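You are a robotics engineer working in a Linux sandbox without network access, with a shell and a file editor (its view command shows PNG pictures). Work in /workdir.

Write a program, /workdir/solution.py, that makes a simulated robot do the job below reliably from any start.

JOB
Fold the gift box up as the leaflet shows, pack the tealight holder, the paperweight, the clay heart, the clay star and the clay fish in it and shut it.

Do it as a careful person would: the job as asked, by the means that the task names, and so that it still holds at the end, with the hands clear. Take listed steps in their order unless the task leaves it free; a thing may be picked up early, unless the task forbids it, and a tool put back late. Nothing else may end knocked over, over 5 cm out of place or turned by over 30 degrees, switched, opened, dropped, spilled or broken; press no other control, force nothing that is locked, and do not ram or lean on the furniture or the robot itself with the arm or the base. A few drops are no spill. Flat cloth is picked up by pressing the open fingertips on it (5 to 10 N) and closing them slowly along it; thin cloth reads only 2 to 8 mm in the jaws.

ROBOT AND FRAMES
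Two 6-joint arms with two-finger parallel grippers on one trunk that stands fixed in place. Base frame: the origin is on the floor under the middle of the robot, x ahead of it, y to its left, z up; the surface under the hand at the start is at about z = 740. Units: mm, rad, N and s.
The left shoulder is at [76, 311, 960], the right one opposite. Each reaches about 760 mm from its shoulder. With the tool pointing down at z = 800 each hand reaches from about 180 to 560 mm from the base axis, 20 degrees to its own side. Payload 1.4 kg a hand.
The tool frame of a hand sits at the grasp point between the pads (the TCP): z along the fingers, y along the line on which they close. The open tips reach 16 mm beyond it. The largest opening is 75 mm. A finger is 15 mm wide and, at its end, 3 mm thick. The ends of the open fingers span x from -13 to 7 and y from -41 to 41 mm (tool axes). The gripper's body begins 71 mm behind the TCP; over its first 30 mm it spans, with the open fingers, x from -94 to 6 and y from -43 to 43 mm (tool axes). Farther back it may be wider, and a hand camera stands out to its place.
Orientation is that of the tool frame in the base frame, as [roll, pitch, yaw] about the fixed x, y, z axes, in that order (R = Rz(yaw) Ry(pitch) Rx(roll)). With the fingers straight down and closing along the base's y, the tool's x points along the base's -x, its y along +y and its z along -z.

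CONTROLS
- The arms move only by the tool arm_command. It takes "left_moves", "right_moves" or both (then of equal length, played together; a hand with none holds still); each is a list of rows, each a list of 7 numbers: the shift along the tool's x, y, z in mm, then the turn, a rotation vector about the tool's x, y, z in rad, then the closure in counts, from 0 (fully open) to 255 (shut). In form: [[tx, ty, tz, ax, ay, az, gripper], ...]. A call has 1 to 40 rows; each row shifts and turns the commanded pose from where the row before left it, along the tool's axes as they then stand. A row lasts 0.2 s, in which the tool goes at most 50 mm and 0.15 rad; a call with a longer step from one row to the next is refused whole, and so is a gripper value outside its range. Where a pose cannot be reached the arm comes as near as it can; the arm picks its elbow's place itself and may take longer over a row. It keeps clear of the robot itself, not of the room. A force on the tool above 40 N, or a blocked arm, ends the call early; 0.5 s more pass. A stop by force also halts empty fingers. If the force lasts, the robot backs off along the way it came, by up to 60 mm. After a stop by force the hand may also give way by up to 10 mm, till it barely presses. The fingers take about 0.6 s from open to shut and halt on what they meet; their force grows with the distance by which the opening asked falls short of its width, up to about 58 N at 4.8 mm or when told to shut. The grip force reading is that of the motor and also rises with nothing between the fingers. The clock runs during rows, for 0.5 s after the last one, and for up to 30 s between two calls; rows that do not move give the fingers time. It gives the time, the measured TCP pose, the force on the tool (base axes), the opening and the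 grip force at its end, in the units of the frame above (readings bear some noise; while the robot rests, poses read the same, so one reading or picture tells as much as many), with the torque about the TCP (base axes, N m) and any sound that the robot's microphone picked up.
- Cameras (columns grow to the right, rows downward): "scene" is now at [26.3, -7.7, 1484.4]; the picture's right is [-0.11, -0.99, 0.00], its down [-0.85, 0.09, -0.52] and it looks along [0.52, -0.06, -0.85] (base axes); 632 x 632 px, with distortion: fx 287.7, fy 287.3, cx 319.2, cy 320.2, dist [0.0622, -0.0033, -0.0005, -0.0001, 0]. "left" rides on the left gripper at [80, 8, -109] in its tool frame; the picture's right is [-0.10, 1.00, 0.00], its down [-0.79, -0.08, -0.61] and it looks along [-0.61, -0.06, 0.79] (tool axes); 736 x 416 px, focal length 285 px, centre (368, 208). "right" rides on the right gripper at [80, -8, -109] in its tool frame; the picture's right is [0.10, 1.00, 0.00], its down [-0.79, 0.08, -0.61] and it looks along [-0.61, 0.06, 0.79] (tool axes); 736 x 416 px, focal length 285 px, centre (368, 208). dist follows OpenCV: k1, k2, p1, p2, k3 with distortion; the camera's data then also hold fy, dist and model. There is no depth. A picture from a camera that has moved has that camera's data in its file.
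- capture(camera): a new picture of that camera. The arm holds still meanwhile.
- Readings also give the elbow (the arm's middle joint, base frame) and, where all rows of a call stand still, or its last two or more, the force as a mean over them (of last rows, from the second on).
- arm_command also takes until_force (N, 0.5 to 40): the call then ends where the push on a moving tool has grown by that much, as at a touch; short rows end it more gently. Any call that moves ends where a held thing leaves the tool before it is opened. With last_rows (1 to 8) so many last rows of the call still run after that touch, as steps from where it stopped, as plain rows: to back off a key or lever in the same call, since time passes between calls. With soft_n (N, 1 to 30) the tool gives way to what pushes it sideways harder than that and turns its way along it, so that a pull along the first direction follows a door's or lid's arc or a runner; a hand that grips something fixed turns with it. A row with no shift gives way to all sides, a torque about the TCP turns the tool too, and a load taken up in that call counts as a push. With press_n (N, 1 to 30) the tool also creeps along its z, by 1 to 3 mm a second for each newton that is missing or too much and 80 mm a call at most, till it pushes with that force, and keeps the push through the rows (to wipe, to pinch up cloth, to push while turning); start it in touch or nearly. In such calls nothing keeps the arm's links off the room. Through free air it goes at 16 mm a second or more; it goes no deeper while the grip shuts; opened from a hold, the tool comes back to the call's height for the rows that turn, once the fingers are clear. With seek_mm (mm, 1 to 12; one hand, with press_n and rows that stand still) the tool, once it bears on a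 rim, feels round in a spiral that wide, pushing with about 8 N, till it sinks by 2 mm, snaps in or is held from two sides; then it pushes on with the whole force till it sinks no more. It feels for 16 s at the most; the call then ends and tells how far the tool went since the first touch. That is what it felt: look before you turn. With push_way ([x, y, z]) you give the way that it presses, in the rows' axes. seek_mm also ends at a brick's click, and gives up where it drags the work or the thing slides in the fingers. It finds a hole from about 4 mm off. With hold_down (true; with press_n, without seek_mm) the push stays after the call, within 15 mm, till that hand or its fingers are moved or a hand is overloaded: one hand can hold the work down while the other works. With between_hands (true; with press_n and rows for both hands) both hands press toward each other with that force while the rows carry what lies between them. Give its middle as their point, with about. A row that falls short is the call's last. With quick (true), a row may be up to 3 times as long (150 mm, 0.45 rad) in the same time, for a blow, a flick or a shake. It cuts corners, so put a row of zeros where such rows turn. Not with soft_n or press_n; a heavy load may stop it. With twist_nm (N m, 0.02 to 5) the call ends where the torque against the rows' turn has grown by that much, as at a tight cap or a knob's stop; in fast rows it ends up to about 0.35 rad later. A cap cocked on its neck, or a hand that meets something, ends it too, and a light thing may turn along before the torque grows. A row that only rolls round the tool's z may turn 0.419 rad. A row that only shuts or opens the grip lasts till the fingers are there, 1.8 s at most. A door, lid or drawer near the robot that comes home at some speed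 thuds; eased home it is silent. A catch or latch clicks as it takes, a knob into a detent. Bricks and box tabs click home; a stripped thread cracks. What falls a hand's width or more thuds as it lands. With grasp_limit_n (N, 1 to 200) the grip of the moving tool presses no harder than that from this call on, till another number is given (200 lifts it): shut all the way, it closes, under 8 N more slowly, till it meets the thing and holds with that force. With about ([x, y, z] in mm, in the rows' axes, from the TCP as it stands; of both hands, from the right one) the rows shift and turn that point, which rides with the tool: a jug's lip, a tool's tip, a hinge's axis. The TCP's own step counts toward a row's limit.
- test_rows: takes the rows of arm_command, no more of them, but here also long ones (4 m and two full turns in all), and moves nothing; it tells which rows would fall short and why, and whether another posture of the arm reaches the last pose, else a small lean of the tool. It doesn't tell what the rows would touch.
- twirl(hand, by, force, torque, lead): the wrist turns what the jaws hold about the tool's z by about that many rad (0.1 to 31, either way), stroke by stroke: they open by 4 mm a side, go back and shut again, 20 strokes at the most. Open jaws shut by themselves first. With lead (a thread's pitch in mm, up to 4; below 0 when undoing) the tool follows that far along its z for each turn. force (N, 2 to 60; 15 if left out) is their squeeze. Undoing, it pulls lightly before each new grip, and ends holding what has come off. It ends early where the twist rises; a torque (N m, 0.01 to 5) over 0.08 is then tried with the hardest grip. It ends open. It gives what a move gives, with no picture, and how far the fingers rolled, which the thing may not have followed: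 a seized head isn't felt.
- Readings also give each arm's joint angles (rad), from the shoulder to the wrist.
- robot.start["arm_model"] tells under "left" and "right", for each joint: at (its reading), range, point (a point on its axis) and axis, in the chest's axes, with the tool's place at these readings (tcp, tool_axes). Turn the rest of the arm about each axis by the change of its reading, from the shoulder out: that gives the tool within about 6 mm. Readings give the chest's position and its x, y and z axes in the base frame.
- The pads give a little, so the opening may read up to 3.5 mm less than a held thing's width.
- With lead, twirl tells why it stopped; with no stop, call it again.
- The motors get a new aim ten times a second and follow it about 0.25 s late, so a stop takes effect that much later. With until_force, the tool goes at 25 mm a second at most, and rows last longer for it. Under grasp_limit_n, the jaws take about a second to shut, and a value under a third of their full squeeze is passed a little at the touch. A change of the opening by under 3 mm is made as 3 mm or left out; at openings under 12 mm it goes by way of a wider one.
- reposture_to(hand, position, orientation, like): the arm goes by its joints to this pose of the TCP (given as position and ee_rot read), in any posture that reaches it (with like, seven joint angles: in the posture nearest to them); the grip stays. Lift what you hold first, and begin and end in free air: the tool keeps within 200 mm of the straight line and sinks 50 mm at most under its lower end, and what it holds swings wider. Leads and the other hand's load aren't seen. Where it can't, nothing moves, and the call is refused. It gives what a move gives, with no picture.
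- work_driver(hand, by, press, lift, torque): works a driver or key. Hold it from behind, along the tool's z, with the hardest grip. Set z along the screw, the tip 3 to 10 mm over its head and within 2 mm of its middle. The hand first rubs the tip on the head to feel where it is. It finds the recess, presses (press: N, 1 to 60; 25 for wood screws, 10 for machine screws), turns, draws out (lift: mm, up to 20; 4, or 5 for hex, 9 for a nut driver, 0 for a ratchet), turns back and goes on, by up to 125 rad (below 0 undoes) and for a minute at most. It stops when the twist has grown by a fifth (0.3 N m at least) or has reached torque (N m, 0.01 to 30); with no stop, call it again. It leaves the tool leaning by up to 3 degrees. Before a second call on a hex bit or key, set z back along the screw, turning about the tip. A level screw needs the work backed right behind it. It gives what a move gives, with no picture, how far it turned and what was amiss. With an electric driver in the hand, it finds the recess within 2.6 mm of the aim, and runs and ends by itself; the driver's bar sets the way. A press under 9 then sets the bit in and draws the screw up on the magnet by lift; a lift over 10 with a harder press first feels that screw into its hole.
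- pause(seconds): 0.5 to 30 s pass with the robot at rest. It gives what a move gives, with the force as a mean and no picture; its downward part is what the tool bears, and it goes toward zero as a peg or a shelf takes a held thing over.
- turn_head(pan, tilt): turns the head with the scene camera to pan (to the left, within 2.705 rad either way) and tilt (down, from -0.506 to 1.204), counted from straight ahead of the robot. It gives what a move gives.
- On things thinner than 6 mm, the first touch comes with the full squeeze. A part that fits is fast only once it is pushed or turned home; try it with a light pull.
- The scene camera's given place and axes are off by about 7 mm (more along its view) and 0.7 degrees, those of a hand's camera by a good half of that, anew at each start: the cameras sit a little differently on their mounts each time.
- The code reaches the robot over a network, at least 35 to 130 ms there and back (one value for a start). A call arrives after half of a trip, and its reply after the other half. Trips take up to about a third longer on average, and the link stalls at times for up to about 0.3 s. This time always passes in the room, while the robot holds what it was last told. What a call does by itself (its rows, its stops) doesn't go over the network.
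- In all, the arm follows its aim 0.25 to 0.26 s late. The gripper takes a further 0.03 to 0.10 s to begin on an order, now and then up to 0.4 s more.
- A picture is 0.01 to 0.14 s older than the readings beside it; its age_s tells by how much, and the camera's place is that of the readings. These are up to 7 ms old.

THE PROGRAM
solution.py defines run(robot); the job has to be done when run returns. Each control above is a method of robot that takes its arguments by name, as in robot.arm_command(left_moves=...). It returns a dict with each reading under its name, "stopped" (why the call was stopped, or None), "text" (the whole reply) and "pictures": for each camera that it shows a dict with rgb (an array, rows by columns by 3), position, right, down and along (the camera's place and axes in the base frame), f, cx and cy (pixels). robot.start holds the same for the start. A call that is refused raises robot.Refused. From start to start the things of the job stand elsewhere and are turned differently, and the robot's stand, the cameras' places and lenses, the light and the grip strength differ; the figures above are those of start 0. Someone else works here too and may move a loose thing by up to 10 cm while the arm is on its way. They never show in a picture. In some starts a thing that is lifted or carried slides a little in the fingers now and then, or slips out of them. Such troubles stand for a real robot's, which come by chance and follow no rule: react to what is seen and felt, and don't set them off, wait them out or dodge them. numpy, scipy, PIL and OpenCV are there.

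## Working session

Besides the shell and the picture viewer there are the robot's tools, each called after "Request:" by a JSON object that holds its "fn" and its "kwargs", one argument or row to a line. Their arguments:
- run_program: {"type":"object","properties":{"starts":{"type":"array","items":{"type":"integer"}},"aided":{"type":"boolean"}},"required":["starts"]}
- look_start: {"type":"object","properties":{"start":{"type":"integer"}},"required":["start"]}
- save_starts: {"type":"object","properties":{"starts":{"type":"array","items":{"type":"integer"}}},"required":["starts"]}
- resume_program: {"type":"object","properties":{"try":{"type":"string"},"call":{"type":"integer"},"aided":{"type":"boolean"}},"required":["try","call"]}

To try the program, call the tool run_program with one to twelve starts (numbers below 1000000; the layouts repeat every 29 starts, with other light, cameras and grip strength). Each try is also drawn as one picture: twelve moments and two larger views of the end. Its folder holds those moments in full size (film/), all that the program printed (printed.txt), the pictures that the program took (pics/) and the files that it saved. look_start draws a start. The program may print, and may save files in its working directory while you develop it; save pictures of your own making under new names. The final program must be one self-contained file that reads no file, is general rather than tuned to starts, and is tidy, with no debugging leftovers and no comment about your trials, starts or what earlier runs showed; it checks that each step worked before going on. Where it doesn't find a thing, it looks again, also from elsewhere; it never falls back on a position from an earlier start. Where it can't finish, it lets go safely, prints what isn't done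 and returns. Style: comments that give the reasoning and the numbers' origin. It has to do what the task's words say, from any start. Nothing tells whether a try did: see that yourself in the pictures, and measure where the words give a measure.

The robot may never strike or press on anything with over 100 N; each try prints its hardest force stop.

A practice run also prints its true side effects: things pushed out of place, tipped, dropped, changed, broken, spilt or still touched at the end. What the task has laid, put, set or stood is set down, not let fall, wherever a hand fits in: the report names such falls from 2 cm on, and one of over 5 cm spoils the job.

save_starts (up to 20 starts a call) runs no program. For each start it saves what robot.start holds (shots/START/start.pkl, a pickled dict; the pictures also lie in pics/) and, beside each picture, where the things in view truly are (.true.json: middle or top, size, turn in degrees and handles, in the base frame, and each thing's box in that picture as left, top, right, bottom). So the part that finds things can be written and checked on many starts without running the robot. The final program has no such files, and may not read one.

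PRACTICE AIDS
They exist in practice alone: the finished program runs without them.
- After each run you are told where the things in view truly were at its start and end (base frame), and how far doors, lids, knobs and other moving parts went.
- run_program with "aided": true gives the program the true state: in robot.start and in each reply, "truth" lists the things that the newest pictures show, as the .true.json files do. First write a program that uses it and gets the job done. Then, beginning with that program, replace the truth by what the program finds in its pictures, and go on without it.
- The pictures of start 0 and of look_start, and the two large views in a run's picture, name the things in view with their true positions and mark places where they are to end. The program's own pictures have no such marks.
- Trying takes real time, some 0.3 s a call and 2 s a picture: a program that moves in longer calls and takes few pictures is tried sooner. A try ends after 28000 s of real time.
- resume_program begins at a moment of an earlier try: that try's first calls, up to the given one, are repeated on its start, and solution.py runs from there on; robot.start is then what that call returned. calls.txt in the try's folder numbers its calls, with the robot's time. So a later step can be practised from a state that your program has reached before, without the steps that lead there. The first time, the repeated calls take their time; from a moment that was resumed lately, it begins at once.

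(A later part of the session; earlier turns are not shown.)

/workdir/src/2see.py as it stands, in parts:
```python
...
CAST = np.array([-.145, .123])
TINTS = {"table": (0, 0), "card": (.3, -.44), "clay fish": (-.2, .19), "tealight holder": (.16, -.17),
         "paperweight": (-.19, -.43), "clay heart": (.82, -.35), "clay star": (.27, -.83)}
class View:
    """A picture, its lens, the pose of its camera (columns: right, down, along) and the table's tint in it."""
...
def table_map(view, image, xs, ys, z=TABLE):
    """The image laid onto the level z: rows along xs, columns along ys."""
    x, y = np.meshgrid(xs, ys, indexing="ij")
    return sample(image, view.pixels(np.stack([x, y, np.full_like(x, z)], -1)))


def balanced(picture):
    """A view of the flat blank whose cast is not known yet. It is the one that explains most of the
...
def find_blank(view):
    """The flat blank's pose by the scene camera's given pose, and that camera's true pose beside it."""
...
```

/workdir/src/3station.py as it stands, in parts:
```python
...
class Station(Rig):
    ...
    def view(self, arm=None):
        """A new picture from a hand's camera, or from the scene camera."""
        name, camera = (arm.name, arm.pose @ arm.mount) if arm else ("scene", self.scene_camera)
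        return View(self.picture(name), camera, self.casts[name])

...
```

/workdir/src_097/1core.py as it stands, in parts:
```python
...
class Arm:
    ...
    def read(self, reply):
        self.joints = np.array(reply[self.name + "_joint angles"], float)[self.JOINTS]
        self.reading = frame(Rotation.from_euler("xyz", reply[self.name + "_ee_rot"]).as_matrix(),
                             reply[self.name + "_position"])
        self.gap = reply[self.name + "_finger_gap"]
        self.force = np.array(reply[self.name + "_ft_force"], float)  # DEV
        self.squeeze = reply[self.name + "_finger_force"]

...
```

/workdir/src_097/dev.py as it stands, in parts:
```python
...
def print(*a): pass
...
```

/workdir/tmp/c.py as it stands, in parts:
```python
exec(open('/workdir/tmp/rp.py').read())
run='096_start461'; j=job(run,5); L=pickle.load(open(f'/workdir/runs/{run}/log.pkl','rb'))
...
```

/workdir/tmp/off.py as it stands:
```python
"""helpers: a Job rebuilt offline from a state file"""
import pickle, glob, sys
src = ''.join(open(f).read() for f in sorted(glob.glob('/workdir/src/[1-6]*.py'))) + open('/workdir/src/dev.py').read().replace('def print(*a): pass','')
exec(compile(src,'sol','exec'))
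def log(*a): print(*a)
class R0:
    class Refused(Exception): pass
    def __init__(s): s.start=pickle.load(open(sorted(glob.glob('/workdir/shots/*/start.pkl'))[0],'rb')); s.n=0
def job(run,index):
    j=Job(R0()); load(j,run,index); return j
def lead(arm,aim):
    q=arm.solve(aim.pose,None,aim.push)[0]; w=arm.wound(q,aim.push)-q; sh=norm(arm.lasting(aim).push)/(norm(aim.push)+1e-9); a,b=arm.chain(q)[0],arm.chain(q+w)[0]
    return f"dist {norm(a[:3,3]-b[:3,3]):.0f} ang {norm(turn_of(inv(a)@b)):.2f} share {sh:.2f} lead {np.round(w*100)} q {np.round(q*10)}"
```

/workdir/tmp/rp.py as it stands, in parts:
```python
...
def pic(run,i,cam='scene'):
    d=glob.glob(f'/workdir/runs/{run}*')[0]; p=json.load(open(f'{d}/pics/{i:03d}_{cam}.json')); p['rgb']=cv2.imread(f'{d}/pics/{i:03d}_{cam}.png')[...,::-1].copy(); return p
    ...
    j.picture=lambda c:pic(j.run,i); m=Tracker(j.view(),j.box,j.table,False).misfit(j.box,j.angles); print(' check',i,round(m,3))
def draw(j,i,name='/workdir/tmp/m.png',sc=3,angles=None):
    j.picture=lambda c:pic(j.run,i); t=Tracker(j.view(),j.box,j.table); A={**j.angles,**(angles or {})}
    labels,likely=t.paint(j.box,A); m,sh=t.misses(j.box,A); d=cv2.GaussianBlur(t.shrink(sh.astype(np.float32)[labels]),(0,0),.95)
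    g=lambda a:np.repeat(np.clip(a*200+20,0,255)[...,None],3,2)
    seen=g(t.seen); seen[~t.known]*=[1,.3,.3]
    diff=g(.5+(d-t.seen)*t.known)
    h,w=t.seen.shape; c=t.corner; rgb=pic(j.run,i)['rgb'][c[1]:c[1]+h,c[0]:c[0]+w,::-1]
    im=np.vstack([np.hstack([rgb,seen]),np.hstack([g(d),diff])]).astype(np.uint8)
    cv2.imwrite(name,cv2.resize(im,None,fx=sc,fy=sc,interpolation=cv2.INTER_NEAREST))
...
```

Request:
{"fn": "run_program", "kwargs": {
  "starts": [712,713,714,715,716,717,718,719,720,721,722,723],
  "aided": false
}}

```text
start 712: the program ran to its end; ended at 1510 s after 551 calls; force stops 0; side effects: none; picture: runs/098_start712/film.png
truly, at the start (base frame, mm): gift box middle [438.0, 121.0, 741.0], turned -164.0 degrees; tealight holder middle [461.0, -410.0, 749.0], turned -71.0 degrees; gift box inside top [438.0, 119.0, 743.0], turned -164.0 degrees; paperweight middle [573.0, -332.0, 749.0], turned 30.0 degrees; clay heart middle [710.0, 403.0, 748.0], turned -126.0 degrees; clay star middle [346.0, 411.0, 748.0], turned -91.0 degrees; clay fish middle [583.0, 325.0, 748.0], turned 161.0 degrees; gift box inner wall middle [390.0, 284.0, 741.0], turned to -0.0 degrees (shut 90.0, open 0.0); gift box wall top middle [398.0, 256.0, 741.0], turned to -0.0 degrees (shut 90.0, open 0.0); gift box lid flap middle [528.0, -188.0, 741.0], turned to 0.0 degrees (shut 90.0, open 0.0); gift box right front ear middle [289.0, 195.0, 741.0], turned to -0.0 degrees (shut 90.0, open 0.0); gift box front wall middle [406.0, 229.0, 741.0], turned to -0.0 degrees (shut 90.0, open 0.0); gift box right lid wing middle [393.0, -124.0, 741.0], turned to 0.0 degrees (shut 90.0, open 0.0)
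truly, at the end (base frame, mm): clay star middle [422.0, 47.0, 751.0], turned 144.0 degrees; gift box wall top middle [373.0, 101.0, 792.0], turned to 94.9 degrees (shut 90.0, open 0.0); gift box front wall middle [373.0, 104.0, 767.0], turned to 89.5 degrees (shut 90.0, open 0.0); gift box inner wall middle [374.0, 97.0, 767.0], turned to 84.2 degrees (shut 90.0, open 0.0)
truly, parts that move: gift box inner wall turns from 90 (shut) to 0 (open) degrees: -0 at the start, -0 to 107.4 on the way, 84.2 at the end; gift box wall top turns from 90 (shut) to 0 (open) degrees: -0 at the start, -0.3 to 144.3 on the way, 94.9 at the end; gift box lid flap turns from 90 (shut) to 0 (open) degrees: 0 at the start, -0.1 to 112.5 on the way, 85.7 at the end; gift box right front ear turns from 90 (shut) to 0 (open) degrees: -0 at the start, -12.2 to 147.1 on the way, 89.6 at the end; gift box front wall turns from 90 (shut) to 0 (open) degrees: -0 at the start, -0.1 to 90.7 on the way, 89.5 at the end; gift box right lid wing turns from 90 (shut) to 0 (open) degrees: 0 at the start, -0.1 to 153.9 on the way, 90.1 at the end; gift box left front ear turns from 90 (shut) to 0 (open) degrees: -0 at the start, -21.3 to 147.6 on the way, 89.6 at the end; gift box right side turns from 90 (shut) to 0 (open) degrees: 0 at the start, 0 to 140.4 on the way, 89.8 at the end
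The box is folded, packed and shut.

start 713: the program ran to its end; ended at 1497 s after 546 calls; force stops 0; side effects: none; picture: runs/098_start713/film.png
truly, at the start (base frame, mm): gift box middle [384.0, 102.0, 741.0], turned 175.0 degrees; tealight holder middle [428.0, -351.0, 749.0], turned 166.0 degrees; gift box inside top [384.0, 100.0, 743.0], turned 175.0 degrees; paperweight middle [565.0, -336.0, 749.0], turned 142.0 degrees; clay heart middle [312.0, 501.0, 748.0], turned -11.0 degrees; clay star middle [313.0, 365.0, 748.0], turned 160.0 degrees; clay fish middle [550.0, 442.0, 748.0], turned 93.0 degrees; gift box right front ear middle [272.0, 225.0, 741.0], turned to -0.0 degrees (shut 90.0, open 0.0); gift box inner wall middle [399.0, 271.0, 741.0], turned to -0.0 degrees (shut 90.0, open 0.0); gift box wall top middle [396.0, 243.0, 741.0], turned to -0.0 degrees (shut 90.0, open 0.0); gift box front wall middle [394.0, 214.0, 741.0], turned to -0.0 degrees (shut 90.0, open 0.0); gift box right side middle [262.0, 113.0, 741.0], turned to 0.0 degrees (shut 90.0, open 0.0); gift box lid flap middle [355.0, -218.0, 741.0], turned to 0.0 degrees (shut 90.0, open 0.0); gift box left front ear middle [515.0, 203.0, 741.0], turned to -0.0 degrees (shut 90.0, open 0.0); gift box left side middle [505.0, 91.0, 741.0], turned to 0.0 degrees (shut 90.0, open 0.0); gift box right back ear middle [252.0, 2.0, 741.0], turned to 0.0 degrees (shut 90.0, open 0.0)
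truly, at the end (base frame, mm): gift box middle [379.0, 27.0, 741.0], turned -178.0 degrees; clay star middle [425.0, 67.0, 751.0], turned 16.0 degrees; gift box wall top middle [376.0, 111.0, 793.0], turned to 85.3 degrees (shut 90.0, open 0.0); gift box front wall middle [376.0, 114.0, 767.0], turned to 89.5 degrees (shut 90.0, open 0.0); gift box inner wall middle [376.0, 107.0, 768.0], turned to 94.5 degrees (shut 90.0, open 0.0)
truly, parts that move: gift box right front ear turns from 90 (shut) to 0 (open) degrees: -0 at the start, -27.9 to 146.5 on the way, 89.6 at the end; gift box inner wall turns from 90 (shut) to 0 (open) degrees: -0 at the start, -0 to 111 on the way, 94.5 at the end; gift box wall top turns from 90 (shut) to 0 (open) degrees: -0 at the start, -0.3 to 146.2 on the way, 85.3 at the end; gift box front wall turns from 90 (shut) to 0 (open) degrees: -0 at the start, -0.1 to 90.5 on the way, 89.5 at the end; gift box right side turns from 90 (shut) to 0 (open) degrees: 0 at the start, 0 to 146.8 on the way, 89.8 at the end; gift box lid flap turns from 90 (shut) to 0 (open) degrees: 0 at the start, -0.1 to 105.7 on the way, 84.8 at the end; gift box left front ear turns from 90 (shut) to 0 (open) degrees: -0 at the start, -21.1 to 147.3 on the way, 89.6 at the end; gift box left side turns from 90 (shut) to 0 (open) degrees: 0 at the start, 0 to 143.7 on the way, 88.9 at the end
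The box is folded, packed and shut.

start 714: the program ran to its end; ended at 1776 s after 797 calls; force stops 0; side effects: gift fish was dropped, not set down; clay fish was let fall 4 cm into its place; picture: runs/098_start714/film.png
truly, at the start (base frame, mm): gift box middle [412.0, 98.0, 741.0], turned -178.0 degrees; tealight holder middle [312.0, -414.0, 749.0], turned 127.0 degrees; gift box inside top [412.0, 97.0, 743.0], turned -178.0 degrees; paperweight middle [535.0, -299.0, 749.0], turned -63.0 degrees; clay heart middle [389.0, 496.0, 748.0], turned 177.0 degrees; clay star middle [292.0, 346.0, 748.0], turned -171.0 degrees; clay fish middle [554.0, 331.0, 748.0], turned 111.0 degrees; gift box lid flap middle [422.0, -223.0, 741.0], turned to 0.0 degrees (shut 90.0, open 0.0); gift box inner wall middle [407.0, 268.0, 741.0], turned to -0.0 degrees (shut 90.0, open 0.0); gift box right lid wing middle [307.0, -127.0, 741.0], turned to 0.0 degrees (shut 90.0, open 0.0); gift box lid middle [419.0, -121.0, 741.0], turned to 0.0 degrees (shut 90.0, open 0.0); gift box wall top middle [408.0, 240.0, 741.0], turned to -0.0 degrees (shut 90.0, open 0.0); gift box right front ear middle [287.0, 207.0, 741.0], turned to -0.0 degrees (shut 90.0, open 0.0); gift box left lid wing middle [531.0, -121.0, 741.0], turned to 0.0 degrees (shut 90.0, open 0.0); gift box front wall middle [409.0, 211.0, 741.0], turned to -0.0 degrees (shut 90.0, open 0.0)
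truly, at the end (base frame, mm): gift box middle [391.0, 20.0, 742.0], turned 180.0 degrees; tealight holder middle [312.0, -414.0, 749.0], turned 127.0 degrees; gift box inside top [391.0, 19.0, 743.0], turned 180.0 degrees; paperweight middle [398.0, -402.0, 749.0], turned -83.0 degrees; clay heart middle [389.0, 496.0, 748.0], turned 177.0 degrees; clay star middle [292.0, 346.0, 748.0], turned -171.0 degrees; clay fish middle [542.0, 76.0, 748.0], turned 100.0 degrees; gift box lid flap middle [389.0, -292.0, 759.0], turned to 54.5 degrees (shut 90.0, open 0.0); gift box right lid wing middle [297.0, -201.0, 761.0], turned to 89.8 degrees (shut 90.0, open 0.0); gift box lid middle [389.0, -199.0, 741.0], turned to 0.0 degrees (shut 90.0, open 0.0); gift box left lid wing middle [480.0, -203.0, 761.0], turned to 93.2 degrees (shut 90.0, open 0.0); gift box wall top middle [392.0, 104.0, 793.0], turned to 82.8 degrees (shut 90.0, open 0.0); gift box front wall middle [392.0, 107.0, 767.0], turned to 89.5 degrees (shut 90.0, open 0.0)
truly, parts that move: gift box lid flap turns from 90 (shut) to 0 (open) degrees: 0 at the start, -0.1 to 96 on the way, 54.5 at the end; gift box inner wall turns from 90 (shut) to 0 (open) degrees: -0 at the start, -0 to 108.8 on the way, 96.3 at the end; gift box right lid wing turns from 90 (shut) to 0 (open) degrees: 0 at the start, 0 to 152 on the way, 89.8 at the end; gift box lid turns from 90 (shut) to 0 (open) degrees: 0 at the start, -0.1 to 1.6 on the way, 0 at the end; gift box wall top turns from 90 (shut) to 0 (open) degrees: -0 at the start, -0.2 to 143.7 on the way, 82.8 at the end; gift box right front ear turns from 90 (shut) to 0 (open) degrees: -0 at the start, -24.1 to 147.1 on the way, 89.6 at the end; gift box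 left lid wing turns from 90 (shut) to 0 (open) degrees: 0 at the start, 0 to 159.5 on the way, 93.2 at the end; gift box front wall turns from 90 (shut) to 0 (open) degrees: -0 at the start, -0.1 to 90.2 on the way, 89.5 at the end
Trouble: stopped in row 14 (left hand): the held thing left the tool; the commanded pose is now the measured one
Trouble: the clay fish is not in sight
Trouble: the clay fish is not in sight
Trouble: the clay fish is not in sight
Trouble: the clay fish is not in sight
Trouble: the clay fish is not in sight
Trouble: the clay fish is not in sight
Trouble: the clay fish is not in sight
Trouble: the clay fish is not in sight
Trouble: the clay fish is not in sight
Trouble: the clay fish is not in sight
Gave up: the clay fish is not in the box. Not done: pack the clay fish; pack the tealight holder; pack the paperweight; pack the clay heart; pack the clay star; check the packing; shut the box.

start 715: the program ran to its end; ended at 1443 s after 526 calls; force stops 0; side effects: none; picture: runs/098_start715/film.png
truly, at the start (base frame, mm): gift box middle [442.0, 10.0, 741.0], turned -172.0 degrees; tealight holder middle [539.0, -443.0, 749.0], turned -73.0 degrees; gift box inside top [443.0, 8.0, 743.0], turned -172.0 degrees; paperweight middle [371.0, -439.0, 749.0], turned -78.0 degrees; clay heart middle [316.0, 271.0, 748.0], turned -161.0 degrees; clay star middle [740.0, 274.0, 748.0], turned -146.0 degrees; clay fish middle [551.0, 265.0, 748.0], turned -42.0 degrees; gift box right lid wing middle [361.0, -226.0, 741.0], turned to 0.0 degrees (shut 90.0, open 0.0); gift box lid flap middle [486.0, -309.0, 741.0], turned to 0.0 degrees (shut 90.0, open 0.0); gift box inner wall middle [420.0, 178.0, 741.0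], turned to -0.0 degrees (shut 90.0, open 0.0); gift box wall top middle [424.0, 150.0, 741.0], turned to -0.0 degrees (shut 90.0, open 0.0); gift box lid middle [472.0, -208.0, 741.0], turned to 0.0 degrees (shut 90.0, open 0.0); gift box right front ear middle [306.0, 105.0, 741.0], turned to -0.0 degrees (shut 90.0, open 0.0); gift box right back ear middle [337.0, -117.0, 741.0], turned to 0.0 degrees (shut 90.0, open 0.0); gift box front wall middle [427.0, 121.0, 741.0], turned to -0.0 degrees (shut 90.0, open 0.0)
truly, at the end (base frame, mm): clay star middle [438.0, 38.0, 751.0], turned -80.0 degrees; gift box wall top middle [381.0, 107.0, 793.0], turned to 87.8 degrees (shut 90.0, open 0.0); gift box inner wall middle [381.0, 103.0, 768.0], turned to 91.6 degrees (shut 90.0, open 0.0)
truly, parts that move: gift box right lid wing turns from 90 (shut) to 0 (open) degrees: 0 at the start, 0 to 155.8 on the way, 91.4 at the end; gift box lid flap turns from 90 (shut) to 0 (open) degrees: 0 at the start, 0 to 109.7 on the way, 85.8 at the end; gift box inner wall turns from 90 (shut) to 0 (open) degrees: -0 at the start, -0.3 to 107.9 on the way, 91.6 at the end; gift box wall top turns from 90 (shut) to 0 (open) degrees: -0 at the start, -0.1 to 141.7 on the way, 87.8 at the end; gift box lid turns from 90 (shut) to 0 (open) degrees: 0 at the start, -1.1 to 93.7 on the way, 93.7 at the end; gift box right front ear turns from 90 (shut) to 0 (open) degrees: -0 at the start, -25.2 to 147.4 on the way, 89.6 at the end; gift box right back ear turns from 90 (shut) to 0 (open) degrees: 0 at the start, -25.1 to 161.2 on the way, 89.6 at the end; gift box front wall turns from 90 (shut) to 0 (open) degrees: -0 at the start, -0.1 to 90.7 on the way, 89.4 at the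 end
The box is folded, packed and shut.

start 716: the program ran to its end; ended at 1511 s after 552 calls; force stops 1, the hardest at 40 N; side effects: none; picture: runs/098_start716/film.png
truly, at the start (base frame, mm): gift box middle [471.0, 10.0, 741.0], turned -177.0 degrees; tealight holder middle [374.0, -436.0, 749.0], turned -5.0 degrees; gift box inside top [471.0, 8.0, 743.0], turned -177.0 degrees; paperweight middle [628.0, -410.0, 749.0], turned 0.0 degrees; clay heart middle [577.0, 281.0, 748.0], turned -18.0 degrees; clay star middle [382.0, 244.0, 748.0], turned -1.0 degrees; clay fish middle [749.0, 169.0, 748.0], turned 42.0 degrees; gift box right lid wing middle [369.0, -217.0, 741.0], turned to 0.0 degrees (shut 90.0, open 0.0); gift box right back ear middle [354.0, -107.0, 741.0], turned to 0.0 degrees (shut 90.0, open 0.0); gift box right side middle [349.0, 5.0, 741.0], turned to 0.0 degrees (shut 90.0, open 0.0); gift box lid middle [480.0, -209.0, 741.0], turned to 0.0 degrees (shut 90.0, open 0.0); gift box back wall middle [476.0, -102.0, 741.0], turned to -0.0 degrees (shut 90.0, open 0.0); gift box lid flap middle [485.0, -311.0, 741.0], turned to 0.0 degrees (shut 90.0, open 0.0); gift box right front ear middle [344.0, 117.0, 741.0], turned to -0.0 degrees (shut 90.0, open 0.0); gift box left lid wing middle [592.0, -207.0, 741.0], turned to 0.0 degrees (shut 90.0, open 0.0); gift box left back ear middle [598.0, -96.0, 741.0], turned to 0.0 degrees (shut 90.0, open 0.0)
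truly, at the end (base frame, mm): clay star middle [441.0, 39.0, 751.0], turned -147.0 degrees
truly, parts that move: gift box right lid wing turns from 90 (shut) to 0 (open) degrees: 0 at the start, 0 to 154.9 on the way, 90.5 at the end; gift box right back ear turns from 90 (shut) to 0 (open) degrees: 0 at the start, -26.5 to 161 on the way, 89.6 at the end; gift box right side turns from 90 (shut) to 0 (open) degrees: 0 at the start, 0 to 145.7 on the way, 89.1 at the end; gift box lid turns from 90 (shut) to 0 (open) degrees: 0 at the start, -1 to 93.6 on the way, 93.6 at the end; gift box back wall turns from 90 (shut) to 0 (open) degrees: -0 at the start, -1 to 90.5 on the way, 87.6 at the end; gift box lid flap turns from 90 (shut) to 0 (open) degrees: 0 at the start, 0 to 107.5 on the way, 86 at the end; gift box right front ear turns from 90 (shut) to 0 (open) degrees: -0 at the start, -26.6 to 147 on the way, 89.6 at the end; gift box left lid wing turns from 90 (shut) to 0 (open) degrees: 0 at the start, 0 to 153.7 on the way, 89.2 at the end
Trouble: stopped in row 2 (left hand): the force on the tool passed its limit at 40 N (the readings are from after the stop); the commanded pose is now the measured one
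The box is folded, packed and shut.

start 717: the program ran to its end; ended at 1486 s after 543 calls; force stops 0; side effects: none; picture: runs/098_start717/film.png
truly, at the start (base frame, mm): gift box middle [418.0, 141.0, 741.0], turned -179.0 degrees; tealight holder middle [649.0, -250.0, 749.0], turned -151.0 degrees; gift box inside top [418.0, 139.0, 743.0], turned -179.0 degrees; paperweight middle [412.0, -380.0, 749.0], turned -119.0 degrees; clay heart middle [437.0, 433.0, 748.0], turned 15.0 degrees; clay star middle [602.0, 459.0, 748.0], turned 68.0 degrees; clay fish middle [308.0, 470.0, 748.0], turned 75.0 degrees; gift box right back ear middle [297.0, 28.0, 741.0], turned to 0.0 degrees (shut 90.0, open 0.0); gift box right lid wing middle [308.0, -83.0, 741.0], turned to 0.0 degrees (shut 90.0, open 0.0); gift box back wall middle [419.0, 28.0, 741.0], turned to -0.0 degrees (shut 90.0, open 0.0); gift box right side middle [295.0, 139.0, 741.0], turned to 0.0 degrees (shut 90.0, open 0.0); gift box lid middle [420.0, -79.0, 741.0], turned to 0.0 degrees (shut 90.0, open 0.0); gift box lid flap middle [421.0, -181.0, 741.0], turned to 0.0 degrees (shut 90.0, open 0.0); gift box right front ear middle [294.0, 252.0, 741.0], turned to -0.0 degrees (shut 90.0, open 0.0); gift box left lid wing middle [532.0, -81.0, 741.0], turned to 0.0 degrees (shut 90.0, open 0.0); gift box left back ear middle [541.0, 30.0, 741.0], turned to 0.0 degrees (shut 90.0, open 0.0)
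truly, at the end (base frame, mm): clay star middle [435.0, 59.0, 751.0], turned 73.0 degrees; gift box wall top middle [392.0, 105.0, 792.0], turned to 90.9 degrees (shut 90.0, open 0.0); gift box front wall middle [392.0, 109.0, 767.0], turned to 89.4 degrees (shut 90.0, open 0.0); gift box inner wall middle [392.0, 102.0, 767.0], turned to 88.3 degrees (shut 90.0, open 0.0)
truly, parts that move: gift box right back ear turns from 90 (shut) to 0 (open) degrees: 0 at the start, -10.9 to 161.3 on the way, 89.5 at the end; gift box right lid wing turns from 90 (shut) to 0 (open) degrees: 0 at the start, 0 to 153.9 on the way, 89.5 at the end; gift box back wall turns from 90 (shut) to 0 (open) degrees: -0 at the start, -2.2 to 90.5 on the way, 87.6 at the end; gift box right side turns from 90 (shut) to 0 (open) degrees: 0 at the start, 0 to 139.9 on the way, 89.2 at the end; gift box lid turns from 90 (shut) to 0 (open) degrees: 0 at the start, -1.2 to 93.4 on the way, 93.4 at the end; gift box lid flap turns from 90 (shut) to 0 (open) degrees: 0 at the start, -0.1 to 109.8 on the way, 86.3 at the end; gift box right front ear turns from 90 (shut) to 0 (open) degrees: -0 at the start, -10.9 to 147.3 on the way, 89.6 at the end; gift box left lid wing turns from 90 (shut) to 0 (open) degrees: 0 at the start, 0 to 160.2 on the way, 93 at the end
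The box is folded, packed and shut.

start 718: the program ran to its end; ended at 11 s after 9 calls; force stops 0; side effects: none; picture: runs/098_start718/film.png
truly, at the start (base frame, mm): gift box middle [349.0, 9.0, 741.0], turned -174.0 degrees; tealight holder middle [384.0, -489.0, 749.0], turned 94.0 degrees; gift box inside top [349.0, 7.0, 743.0], turned -174.0 degrees; paperweight middle [482.0, -448.0, 749.0], turned 83.0 degrees; clay heart middle [223.0, 355.0, 748.0], turned 31.0 degrees; clay star middle [296.0, 278.0, 748.0], turned 166.0 degrees; clay fish middle [635.0, 208.0, 748.0], turned -89.0 degrees; gift box wall top middle [335.0, 150.0, 741.0], turned to -0.0 degrees (shut 90.0, open 0.0); gift box inner wall middle [332.0, 178.0, 741.0], turned to -0.0 degrees (shut 90.0, open 0.0); gift box front wall middle [338.0, 121.0, 741.0], turned to -0.0 degrees (shut 90.0, open 0.0); gift box right front ear middle [216.0, 109.0, 741.0], turned to -0.0 degrees (shut 90.0, open 0.0); gift box left front ear middle [459.0, 133.0, 741.0], turned to -0.0 degrees (shut 90.0, open 0.0); gift box right side middle [227.0, -3.0, 741.0], turned to 0.0 degrees (shut 90.0, open 0.0); gift box lid flap middle [380.0, -311.0, 741.0], turned to 0.0 degrees (shut 90.0, open 0.0); gift box left side middle [470.0, 21.0, 741.0], turned to 0.0 degrees (shut 90.0, open 0.0); gift box right lid wing middle [259.0, -223.0, 741.0], turned to 0.0 degrees (shut 90.0, open 0.0)
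truly, at the end (base frame, mm): gift box middle [349.0, 9.0, 741.0], turned -174.0 degrees; tealight holder middle [384.0, -489.0, 749.0], turned 94.0 degrees; gift box inside top [349.0, 7.0, 743.0], turned -174.0 degrees; paperweight middle [482.0, -448.0, 749.0], turned 83.0 degrees; clay heart middle [223.0, 355.0, 748.0], turned 31.0 degrees; clay star middle [296.0, 278.0, 748.0], turned 166.0 degrees; clay fish middle [635.0, 208.0, 748.0], turned -89.0 degrees; gift box lid flap middle [380.0, -311.0, 741.0], turned to 0.0 degrees (shut 90.0, open 0.0); gift box right lid wing middle [259.0, -223.0, 741.0], turned to 0.0 degrees (shut 90.0, open 0.0); gift box lid middle [370.0, -209.0, 741.0], turned to 0.0 degrees (shut 90.0, open 0.0); gift box inner wall middle [332.0, 178.0, 741.0], turned to -0.0 degrees (shut 90.0, open 0.0); gift box wall top middle [335.0, 150.0, 741.0], turned to -0.0 degrees (shut 90.0, open 0.0); gift box left lid wing middle [481.0, -202.0, 741.0], turned to 0.0 degrees (shut 90.0, open 0.0); gift box front wall middle [338.0, 121.0, 741.0], turned to -0.0 degrees (shut 90.0, open 0.0); gift box right back ear middle [238.0, -114.0, 741.0], turned to 0.0 degrees (shut 90.0, open 0.0); gift box right front ear middle [216.0, 109.0, 741.0], turned to -0.0 degrees (shut 90.0, open 0.0)
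truly, parts that move: gift box wall top turns from 90 (shut) to 0 (open) degrees: -0 at the start, -0 to -0 on the way, -0 at the end; gift box inner wall turns from 90 (shut) to 0 (open) degrees: -0 at the start, -0 to -0 on the way, -0 at the end; gift box front wall turns from 90 (shut) to 0 (open) degrees: -0 at the start, -0 to -0 on the way, -0 at the end; gift box right front ear turns from 90 (shut) to 0 (open) degrees: -0 at the start, -0 to -0 on the way, -0 at the end; gift box left front ear turns from 90 (shut) to 0 (open) degrees: -0 at the start, -0 to -0 on the way, -0 at the end; gift box right side turns from 90 (shut) to 0 (open) degrees: 0 at the start, 0 to 0 on the way, 0 at the end; gift box lid flap turns from 90 (shut) to 0 (open) degrees: 0 at the start, 0 to 0 on the way, 0 at the end; gift box left side turns from 90 (shut) to 0 (open) degrees: 0 at the start, 0 to 0 on the way, 0 at the end
Gave up: the flat blank is not in sight. Not done: find the blank; find the left arm's errors; find the right arm's errors; look at the blank; slide the blank into reach; fold the near side up; fold the far side up; fold the near front ear in; fold the far front ear in; fold the near back ear in; fold the far back ear in; roll the front wall; fold the far wing up; fold the near wing up; fold the flap up; pack the clay fish; pack the tealight holder; pack the paperweight; pack the clay heart; pack the clay star; check the packing; shut the box.

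start 719: the program ran to its end; ended at 1367 s after 491 calls; force stops 0; side effects: none; picture: runs/098_start719/film.png
truly, at the start (base frame, mm): gift box middle [423.0, -17.0, 741.0], turned -166.0 degrees; tealight holder middle [407.0, -554.0, 749.0], turned 76.0 degrees; gift box inside top [424.0, -19.0, 743.0], turned -166.0 degrees; paperweight middle [423.0, -434.0, 749.0], turned 40.0 degrees; clay heart middle [473.0, 318.0, 748.0], turned -165.0 degrees; clay star middle [375.0, 260.0, 748.0], turned 24.0 degrees; clay fish middle [639.0, 339.0, 748.0], turned 9.0 degrees; gift box right back ear middle [331.0, -155.0, 741.0], turned to 0.0 degrees (shut 90.0, open 0.0); gift box right side middle [304.0, -47.0, 741.0], turned to 0.0 degrees (shut 90.0, open 0.0); gift box back wall middle [450.0, -127.0, 741.0], turned to -0.0 degrees (shut 90.0, open 0.0); gift box right lid wing middle [368.0, -260.0, 741.0], turned to 0.0 degrees (shut 90.0, open 0.0); gift box right front ear middle [278.0, 63.0, 741.0], turned to -0.0 degrees (shut 90.0, open 0.0); gift box lid middle [475.0, -230.0, 741.0], turned to 0.0 degrees (shut 90.0, open 0.0); gift box front wall middle [396.0, 92.0, 741.0], turned to -0.0 degrees (shut 90.0, open 0.0); gift box wall top middle [389.0, 120.0, 741.0], turned to -0.0 degrees (shut 90.0, open 0.0); gift box left back ear middle [568.0, -97.0, 741.0], turned to 0.0 degrees (shut 90.0, open 0.0)
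truly, at the end (base frame, mm): gift box middle [390.0, 7.0, 741.0], turned -179.0 degrees; tealight holder middle [337.0, -37.0, 752.0], turned 158.0 degrees; paperweight middle [435.0, -34.0, 752.0], turned -159.0 degrees; clay heart middle [340.0, 41.0, 751.0], turned 137.0 degrees; clay star middle [438.0, 40.0, 751.0], turned -98.0 degrees; clay fish middle [389.0, -18.0, 751.0], turned -91.0 degrees; gift box wall top middle [388.0, 90.0, 793.0], turned to 89.0 degrees (shut 90.0, open 0.0); gift box front wall middle [388.0, 94.0, 767.0], turned to 89.5 degrees (shut 90.0, open 0.0); gift box inner wall middle [388.0, 87.0, 768.0], turned to 90.7 degrees (shut 90.0, open 0.0)
truly, parts that move: gift box right back ear turns from 90 (shut) to 0 (open) degrees: 0 at the start, -26.5 to 161.3 on the way, 89.6 at the end; gift box right side turns from 90 (shut) to 0 (open) degrees: 0 at the start, 0 to 145.7 on the way, 89.1 at the end; gift box back wall turns from 90 (shut) to 0 (open) degrees: -0 at the start, -1.7 to 90.5 on the way, 87.6 at the end; gift box right lid wing turns from 90 (shut) to 0 (open) degrees: 0 at the start, 0 to 156.3 on the way, 91.7 at the end; gift box right front ear turns from 90 (shut) to 0 (open) degrees: -0 at the start, -26.6 to 146.8 on the way, 89.6 at the end; gift box lid turns from 90 (shut) to 0 (open) degrees: 0 at the start, -1 to 93.3 on the way, 93.3 at the end; gift box front wall turns from 90 (shut) to 0 (open) degrees: -0 at the start, -0.1 to 91.1 on the way, 89.5 at the end; gift box wall top turns from 90 (shut) to 0 (open) degrees: -0 at the start, -0.2 to 144.1 on the way, 89 at the end
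The box is folded, packed and shut.

start 720: the program ran to its end; ended at 1636 s after 590 calls; force stops 0; side effects: none; picture: runs/098_start720/film.png
truly, at the start (base frame, mm): gift box middle [460.0, 104.0, 741.0], turned -175.0 degrees; tealight holder middle [362.0, -348.0, 749.0], turned -89.0 degrees; gift box inside top [460.0, 102.0, 743.0], turned -175.0 degrees; paperweight middle [577.0, -351.0, 749.0], turned 113.0 degrees; clay heart middle [541.0, 467.0, 748.0], turned -149.0 degrees; clay star middle [440.0, 405.0, 748.0], turned 149.0 degrees; clay fish middle [346.0, 490.0, 748.0], turned -167.0 degrees; gift box lid flap middle [488.0, -217.0, 741.0], turned to 0.0 degrees (shut 90.0, open 0.0); gift box right lid wing middle [368.0, -128.0, 741.0], turned to 0.0 degrees (shut 90.0, open 0.0); gift box lid middle [479.0, -115.0, 741.0], turned to 0.0 degrees (shut 90.0, open 0.0); gift box right front ear middle [329.0, 205.0, 741.0], turned to -0.0 degrees (shut 90.0, open 0.0); gift box inner wall middle [445.0, 273.0, 741.0], turned to -0.0 degrees (shut 90.0, open 0.0); gift box wall top middle [448.0, 244.0, 741.0], turned to -0.0 degrees (shut 90.0, open 0.0); gift box right back ear middle [348.0, -18.0, 741.0], turned to 0.0 degrees (shut 90.0, open 0.0)
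truly, at the end (base frame, mm): clay star middle [424.0, 35.0, 751.0], turned 0.0 degrees; gift box wall top middle [374.0, 84.0, 792.0], turned to 94.8 degrees (shut 90.0, open 0.0); gift box front wall middle [374.0, 88.0, 767.0], turned to 89.5 degrees (shut 90.0, open 0.0); gift box inner wall middle [374.0, 81.0, 767.0], turned to 84.3 degrees (shut 90.0, open 0.0)
truly, parts that move: gift box lid flap turns from 90 (shut) to 0 (open) degrees: 0 at the start, -0.1 to 111.8 on the way, 85.1 at the end; gift box right lid wing turns from 90 (shut) to 0 (open) degrees: 0 at the start, 0 to 164.3 on the way, 96 at the end; gift box lid turns from 90 (shut) to 0 (open) degrees: 0 at the start, -0.8 to 94.6 on the way, 94.6 at the end; gift box right front ear turns from 90 (shut) to 0 (open) degrees: -0 at the start, -19.7 to 146.7 on the way, 89.6 at the end; gift box inner wall turns from 90 (shut) to 0 (open) degrees: -0 at the start, -0 to 107.5 on the way, 84.3 at the end; gift box wall top turns from 90 (shut) to 0 (open) degrees: -0 at the start, -0.2 to 144.8 on the way, 94.8 at the end; gift box right back ear turns from 90 (shut) to 0 (open) degrees: 0 at the start, -19.7 to 161.2 on the way, 89.5 at the end; gift box front wall turns from 90 (shut) to 0 (open) degrees: -0 at the start, -0.1 to 90.9 on the way, 89.5 at the end
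The box is folded, packed and shut.

start 721: the program ran to its end; ended at 1436 s after 509 calls; force stops 0; side effects: none; picture: runs/098_start721/film.png
truly, at the start (base frame, mm): gift box middle [355.0, 55.0, 741.0], turned 150.0 degrees; tealight holder middle [330.0, -463.0, 749.0], turned -49.0 degrees; gift box inside top [355.0, 53.0, 743.0], turned 150.0 degrees; paperweight middle [615.0, -354.0, 749.0], turned 77.0 degrees; clay heart middle [247.0, 376.0, 748.0], turned -74.0 degrees; clay star middle [380.0, 346.0, 748.0], turned 110.0 degrees; clay fish middle [546.0, 270.0, 748.0], turned -119.0 degrees; gift box right front ear middle [305.0, 213.0, 741.0], turned to -0.0 degrees (shut 90.0, open 0.0); gift box right side middle [249.0, 115.0, 741.0], turned to 0.0 degrees (shut 90.0, open 0.0); gift box front wall middle [411.0, 152.0, 741.0], turned to -0.0 degrees (shut 90.0, open 0.0); gift box wall top middle [425.0, 177.0, 741.0], turned to -0.0 degrees (shut 90.0, open 0.0); gift box inner wall middle [439.0, 202.0, 741.0], turned to -0.0 degrees (shut 90.0, open 0.0); gift box right back ear middle [194.0, 18.0, 741.0], turned to 0.0 degrees (shut 90.0, open 0.0); gift box back wall middle [300.0, -43.0, 741.0], turned to -0.0 degrees (shut 90.0, open 0.0); gift box left lid wing middle [343.0, -194.0, 741.0], turned to 0.0 degrees (shut 90.0, open 0.0); gift box left front ear middle [517.0, 92.0, 741.0], turned to -0.0 degrees (shut 90.0, open 0.0)
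truly, at the end (base frame, mm): gift box middle [385.0, 26.0, 741.0], turned -179.0 degrees; clay star middle [433.0, 63.0, 751.0], turned -20.0 degrees; gift box wall top middle [384.0, 109.0, 793.0], turned to 90.1 degrees (shut 90.0, open 0.0); gift box front wall middle [384.0, 113.0, 767.0], turned to 89.4 degrees (shut 90.0, open 0.0); gift box inner wall middle [384.0, 105.0, 767.0], turned to 89.1 degrees (shut 90.0, open 0.0)
truly, parts that move: gift box right front ear turns from 90 (shut) to 0 (open) degrees: -0 at the start, -24.5 to 147 on the way, 89.6 at the end; gift box right side turns from 90 (shut) to 0 (open) degrees: 0 at the start, 0 to 145 on the way, 89.2 at the end; gift box front wall turns from 90 (shut) to 0 (open) degrees: -0 at the start, -0.1 to 90.8 on the way, 89.4 at the end; gift box wall top turns from 90 (shut) to 0 (open) degrees: -0 at the start, -0.2 to 140.4 on the way, 90.1 at the end; gift box inner wall turns from 90 (shut) to 0 (open) degrees: -0 at the start, -0 to 108.7 on the way, 89.1 at the end; gift box right back ear turns from 90 (shut) to 0 (open) degrees: 0 at the start, -24.5 to 161.2 on the way, 89.5 at the end; gift box back wall turns from 90 (shut) to 0 (open) degrees: -0 at the start, -2.1 to 90.5 on the way, 87.6 at the end; gift box left lid wing turns from 90 (shut) to 0 (open) degrees: 0 at the start, 0 to 164.6 on the way, 95.7 at the end
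The box is folded, packed and shut.

start 722: the program ran to its end; ended at 1519 s after 563 calls; force stops 0; side effects: none; picture: runs/098_start722/film.png
truly, at the start (base frame, mm): gift box middle [455.0, 104.0, 741.0], turned 171.0 degrees; tealight holder middle [310.0, -420.0, 749.0], turned -49.0 degrees; gift box inside top [455.0, 103.0, 743.0], turned 171.0 degrees; paperweight middle [374.0, -331.0, 749.0], turned -76.0 degrees; clay heart middle [536.0, 359.0, 748.0], turned -34.0 degrees; clay star middle [233.0, 238.0, 748.0], turned 116.0 degrees; clay fish middle [313.0, 429.0, 748.0], turned 161.0 degrees; gift box right front ear middle [352.0, 235.0, 741.0], turned to -0.0 degrees (shut 90.0, open 0.0); gift box wall top middle [478.0, 244.0, 741.0], turned to -0.0 degrees (shut 90.0, open 0.0); gift box front wall middle [473.0, 215.0, 741.0], turned to -0.0 degrees (shut 90.0, open 0.0); gift box inner wall middle [482.0, 272.0, 741.0], turned to -0.0 degrees (shut 90.0, open 0.0); gift box right side middle [334.0, 124.0, 741.0], turned to 0.0 degrees (shut 90.0, open 0.0); gift box right lid wing middle [309.0, -97.0, 741.0], turned to 0.0 degrees (shut 90.0, open 0.0); gift box right back ear middle [316.0, 14.0, 741.0], turned to 0.0 degrees (shut 90.0, open 0.0); gift box lid middle [420.0, -112.0, 741.0], turned to 0.0 degrees (shut 90.0, open 0.0); gift box left front ear middle [593.0, 196.0, 741.0], turned to -0.0 degrees (shut 90.0, open 0.0)
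truly, at the end (base frame, mm): gift box middle [379.0, 25.0, 741.0], turned -180.0 degrees; clay star middle [425.0, 60.0, 751.0], turned 36.0 degrees; gift box wall top middle [379.0, 108.0, 792.0], turned to 91.0 degrees (shut 90.0, open 0.0); gift box front wall middle [379.0, 112.0, 767.0], turned to 89.4 degrees (shut 90.0, open 0.0); gift box inner wall middle [379.0, 105.0, 767.0], turned to 88.2 degrees (shut 90.0, open 0.0)
truly, parts that move: gift box right front ear turns from 90 (shut) to 0 (open) degrees: -0 at the start, -24.7 to 146.8 on the way, 89.6 at the end; gift box wall top turns from 90 (shut) to 0 (open) degrees: -0 at the start, -0.2 to 131.1 on the way, 91 at the end; gift box front wall turns from 90 (shut) to 0 (open) degrees: -0 at the start, -0.1 to 91 on the way, 89.4 at the end; gift box inner wall turns from 90 (shut) to 0 (open) degrees: -0 at the start, -0 to 109 on the way, 88.2 at the end; gift box right side turns from 90 (shut) to 0 (open) degrees: 0 at the start, 0 to 145 on the way, 89.4 at the end; gift box right lid wing turns from 90 (shut) to 0 (open) degrees: 0 at the start, 0 to 154.4 on the way, 89.8 at the end; gift box right back ear turns from 90 (shut) to 0 (open) degrees: 0 at the start, -24.7 to 161.6 on the way, 89.5 at the end; gift box lid turns from 90 (shut) to 0 (open) degrees: 0 at the start, -0.8 to 93.8 on the way, 93.8 at the end
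The box is folded, packed and shut.

start 723: the program ran to its end; ended at 1586 s after 608 calls; force stops 0; side effects: none; picture: runs/098_start723/film.png
truly, at the start (base frame, mm): gift box middle [512.0, 111.0, 741.0], turned -176.0 degrees; tealight holder middle [490.0, -317.0, 749.0], turned 129.0 degrees; gift box inside top [512.0, 110.0, 743.0], turned -176.0 degrees; paperweight middle [690.0, -273.0, 749.0], turned -85.0 degrees; clay heart middle [464.0, 346.0, 748.0], turned 1.0 degrees; clay star middle [344.0, 324.0, 748.0], turned -153.0 degrees; clay fish middle [616.0, 400.0, 748.0], turned 12.0 degrees; gift box right front ear middle [383.0, 216.0, 741.0], turned to -0.0 degrees (shut 90.0, open 0.0); gift box right side middle [390.0, 103.0, 741.0], turned to 0.0 degrees (shut 90.0, open 0.0); gift box front wall middle [504.0, 223.0, 741.0], turned to -0.0 degrees (shut 90.0, open 0.0); gift box wall top middle [503.0, 252.0, 741.0], turned to -0.0 degrees (shut 90.0, open 0.0); gift box inner wall middle [501.0, 280.0, 741.0], turned to -0.0 degrees (shut 90.0, open 0.0); gift box right back ear middle [397.0, -8.0, 741.0], turned to 0.0 degrees (shut 90.0, open 0.0); gift box back wall middle [519.0, -1.0, 741.0], turned to -0.0 degrees (shut 90.0, open 0.0); gift box left front ear middle [626.0, 231.0, 741.0], turned to -0.0 degrees (shut 90.0, open 0.0); gift box left side middle [633.0, 119.0, 741.0], turned to 0.0 degrees (shut 90.0, open 0.0)
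truly, at the end (base frame, mm): gift box middle [431.0, 46.0, 741.0], turned -178.0 degrees; paperweight middle [478.0, 3.0, 752.0], turned -123.0 degrees; clay heart middle [375.0, 72.0, 751.0], turned -38.0 degrees; clay star middle [472.0, 81.0, 751.0], turned 68.0 degrees; clay fish middle [427.0, 14.0, 751.0], turned -83.0 degrees; gift box wall top middle [427.0, 130.0, 792.0], turned to 94.1 degrees (shut 90.0, open 0.0); gift box front wall middle [427.0, 133.0, 767.0], turned to 89.5 degrees (shut 90.0, open 0.0); gift box inner wall middle [427.0, 126.0, 767.0], turned to 85.1 degrees (shut 90.0, open 0.0)
truly, parts that move: gift box right front ear turns from 90 (shut) to 0 (open) degrees: -0 at the start, -9.9 to 147.5 on the way, 89.6 at the end; gift box right side turns from 90 (shut) to 0 (open) degrees: 0 at the start, -0.2 to 139.4 on the way, 89.7 at the end; gift box front wall turns from 90 (shut) to 0 (open) degrees: -0 at the start, -0.1 to 90.6 on the way, 89.5 at the end; gift box wall top turns from 90 (shut) to 0 (open) degrees: -0 at the start, -0.2 to 142.6 on the way, 94.1 at the end; gift box inner wall turns from 90 (shut) to 0 (open) degrees: -0 at the start, -0 to 108.7 on the way, 85.1 at the end; gift box right back ear turns from 90 (shut) to 0 (open) degrees: 0 at the start, -9.9 to 161.4 on the way, 89.5 at the end; gift box back wall turns from 90 (shut) to 0 (open) degrees: -0 at the start, -3.3 to 90.6 on the way, 87.7 at the end; gift box left front ear turns from 90 (shut) to 0 (open) degrees: -0 at the start, -14.2 to 146.9 on the way, 89.6 at the end
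The box is folded, packed and shut.
```

```bash
cd /workdir; ls runs/098_start714/pics | grep png | tail -130 | head -24 | tr '\n' ' '; ls runs/098_start718/pics | grep png | tr '\n' ' '; cat > tmp/d.py <<'E'
exec(open('/workdir/tmp/rp.py').read())
for i in (3,5,7,9):
    p=pic('098_start718',i); view=View(p)
    tints = table_map(view, view.tint, np.arange(250, 650, 8), np.arange(-400, 400, 8)).reshape(-1, 2)
    casts = CAST + list(product(np.arange(-.2, .21, .01), repeat=2))
    table, card = (np.sum(cdist(casts + TINTS[name], tints) < .05, 1) for name in ("table", "card"))
    k=((table + 1) * (card + 1)).argmax(); print(casts[k]*100,table[k],card[k],p['f'])
    old=fit_outline
    def fo(*a):
        r=old(*a); print('  outline',r[2:]); return r
    fit_outline=fo; v=balanced(p); print(find_blank(v) is not None); fit_outline=old
    if i==3:
        im=np.hstack([p['rgb'][...,::-1],np.repeat(np.clip(128+v.warmth*500,0,255)[...,None],3,2).astype(np.uint8)])
        cv2.imwrite('/workdir/tmp/m.png',im)
E
python tmp/d.py
```

```text
343_scene.png 375_scene.png 377_scene.png 385_scene.png 387_scene.png 401_scene.png 403_scene.png 412_scene.png 414_scene.png 424_scene.png 427_scene.png 435_scene.png 437_scene.png 459_scene.png 461_scene.png 470_scene.png 472_scene.png 484_scene.png 487_left.png 498_scene.png 501_right.png 504_right.png 507_right.png 510_right.png 000_left.png 000_right.png 000_scene.png 004_scene.png 006_scene.png 008_scene.png 010_scene.png Traceback (most recent call last):
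  File "/workdir/tmp/d.py", line 3, in <module>
    p=pic('098_start718',i); view=View(p)
  File "<string>", line 5, in pic
FileNotFoundError: [Errno 2] No such file or directory: '/workdir/runs/098_start718/pics/003_scene.json'
```

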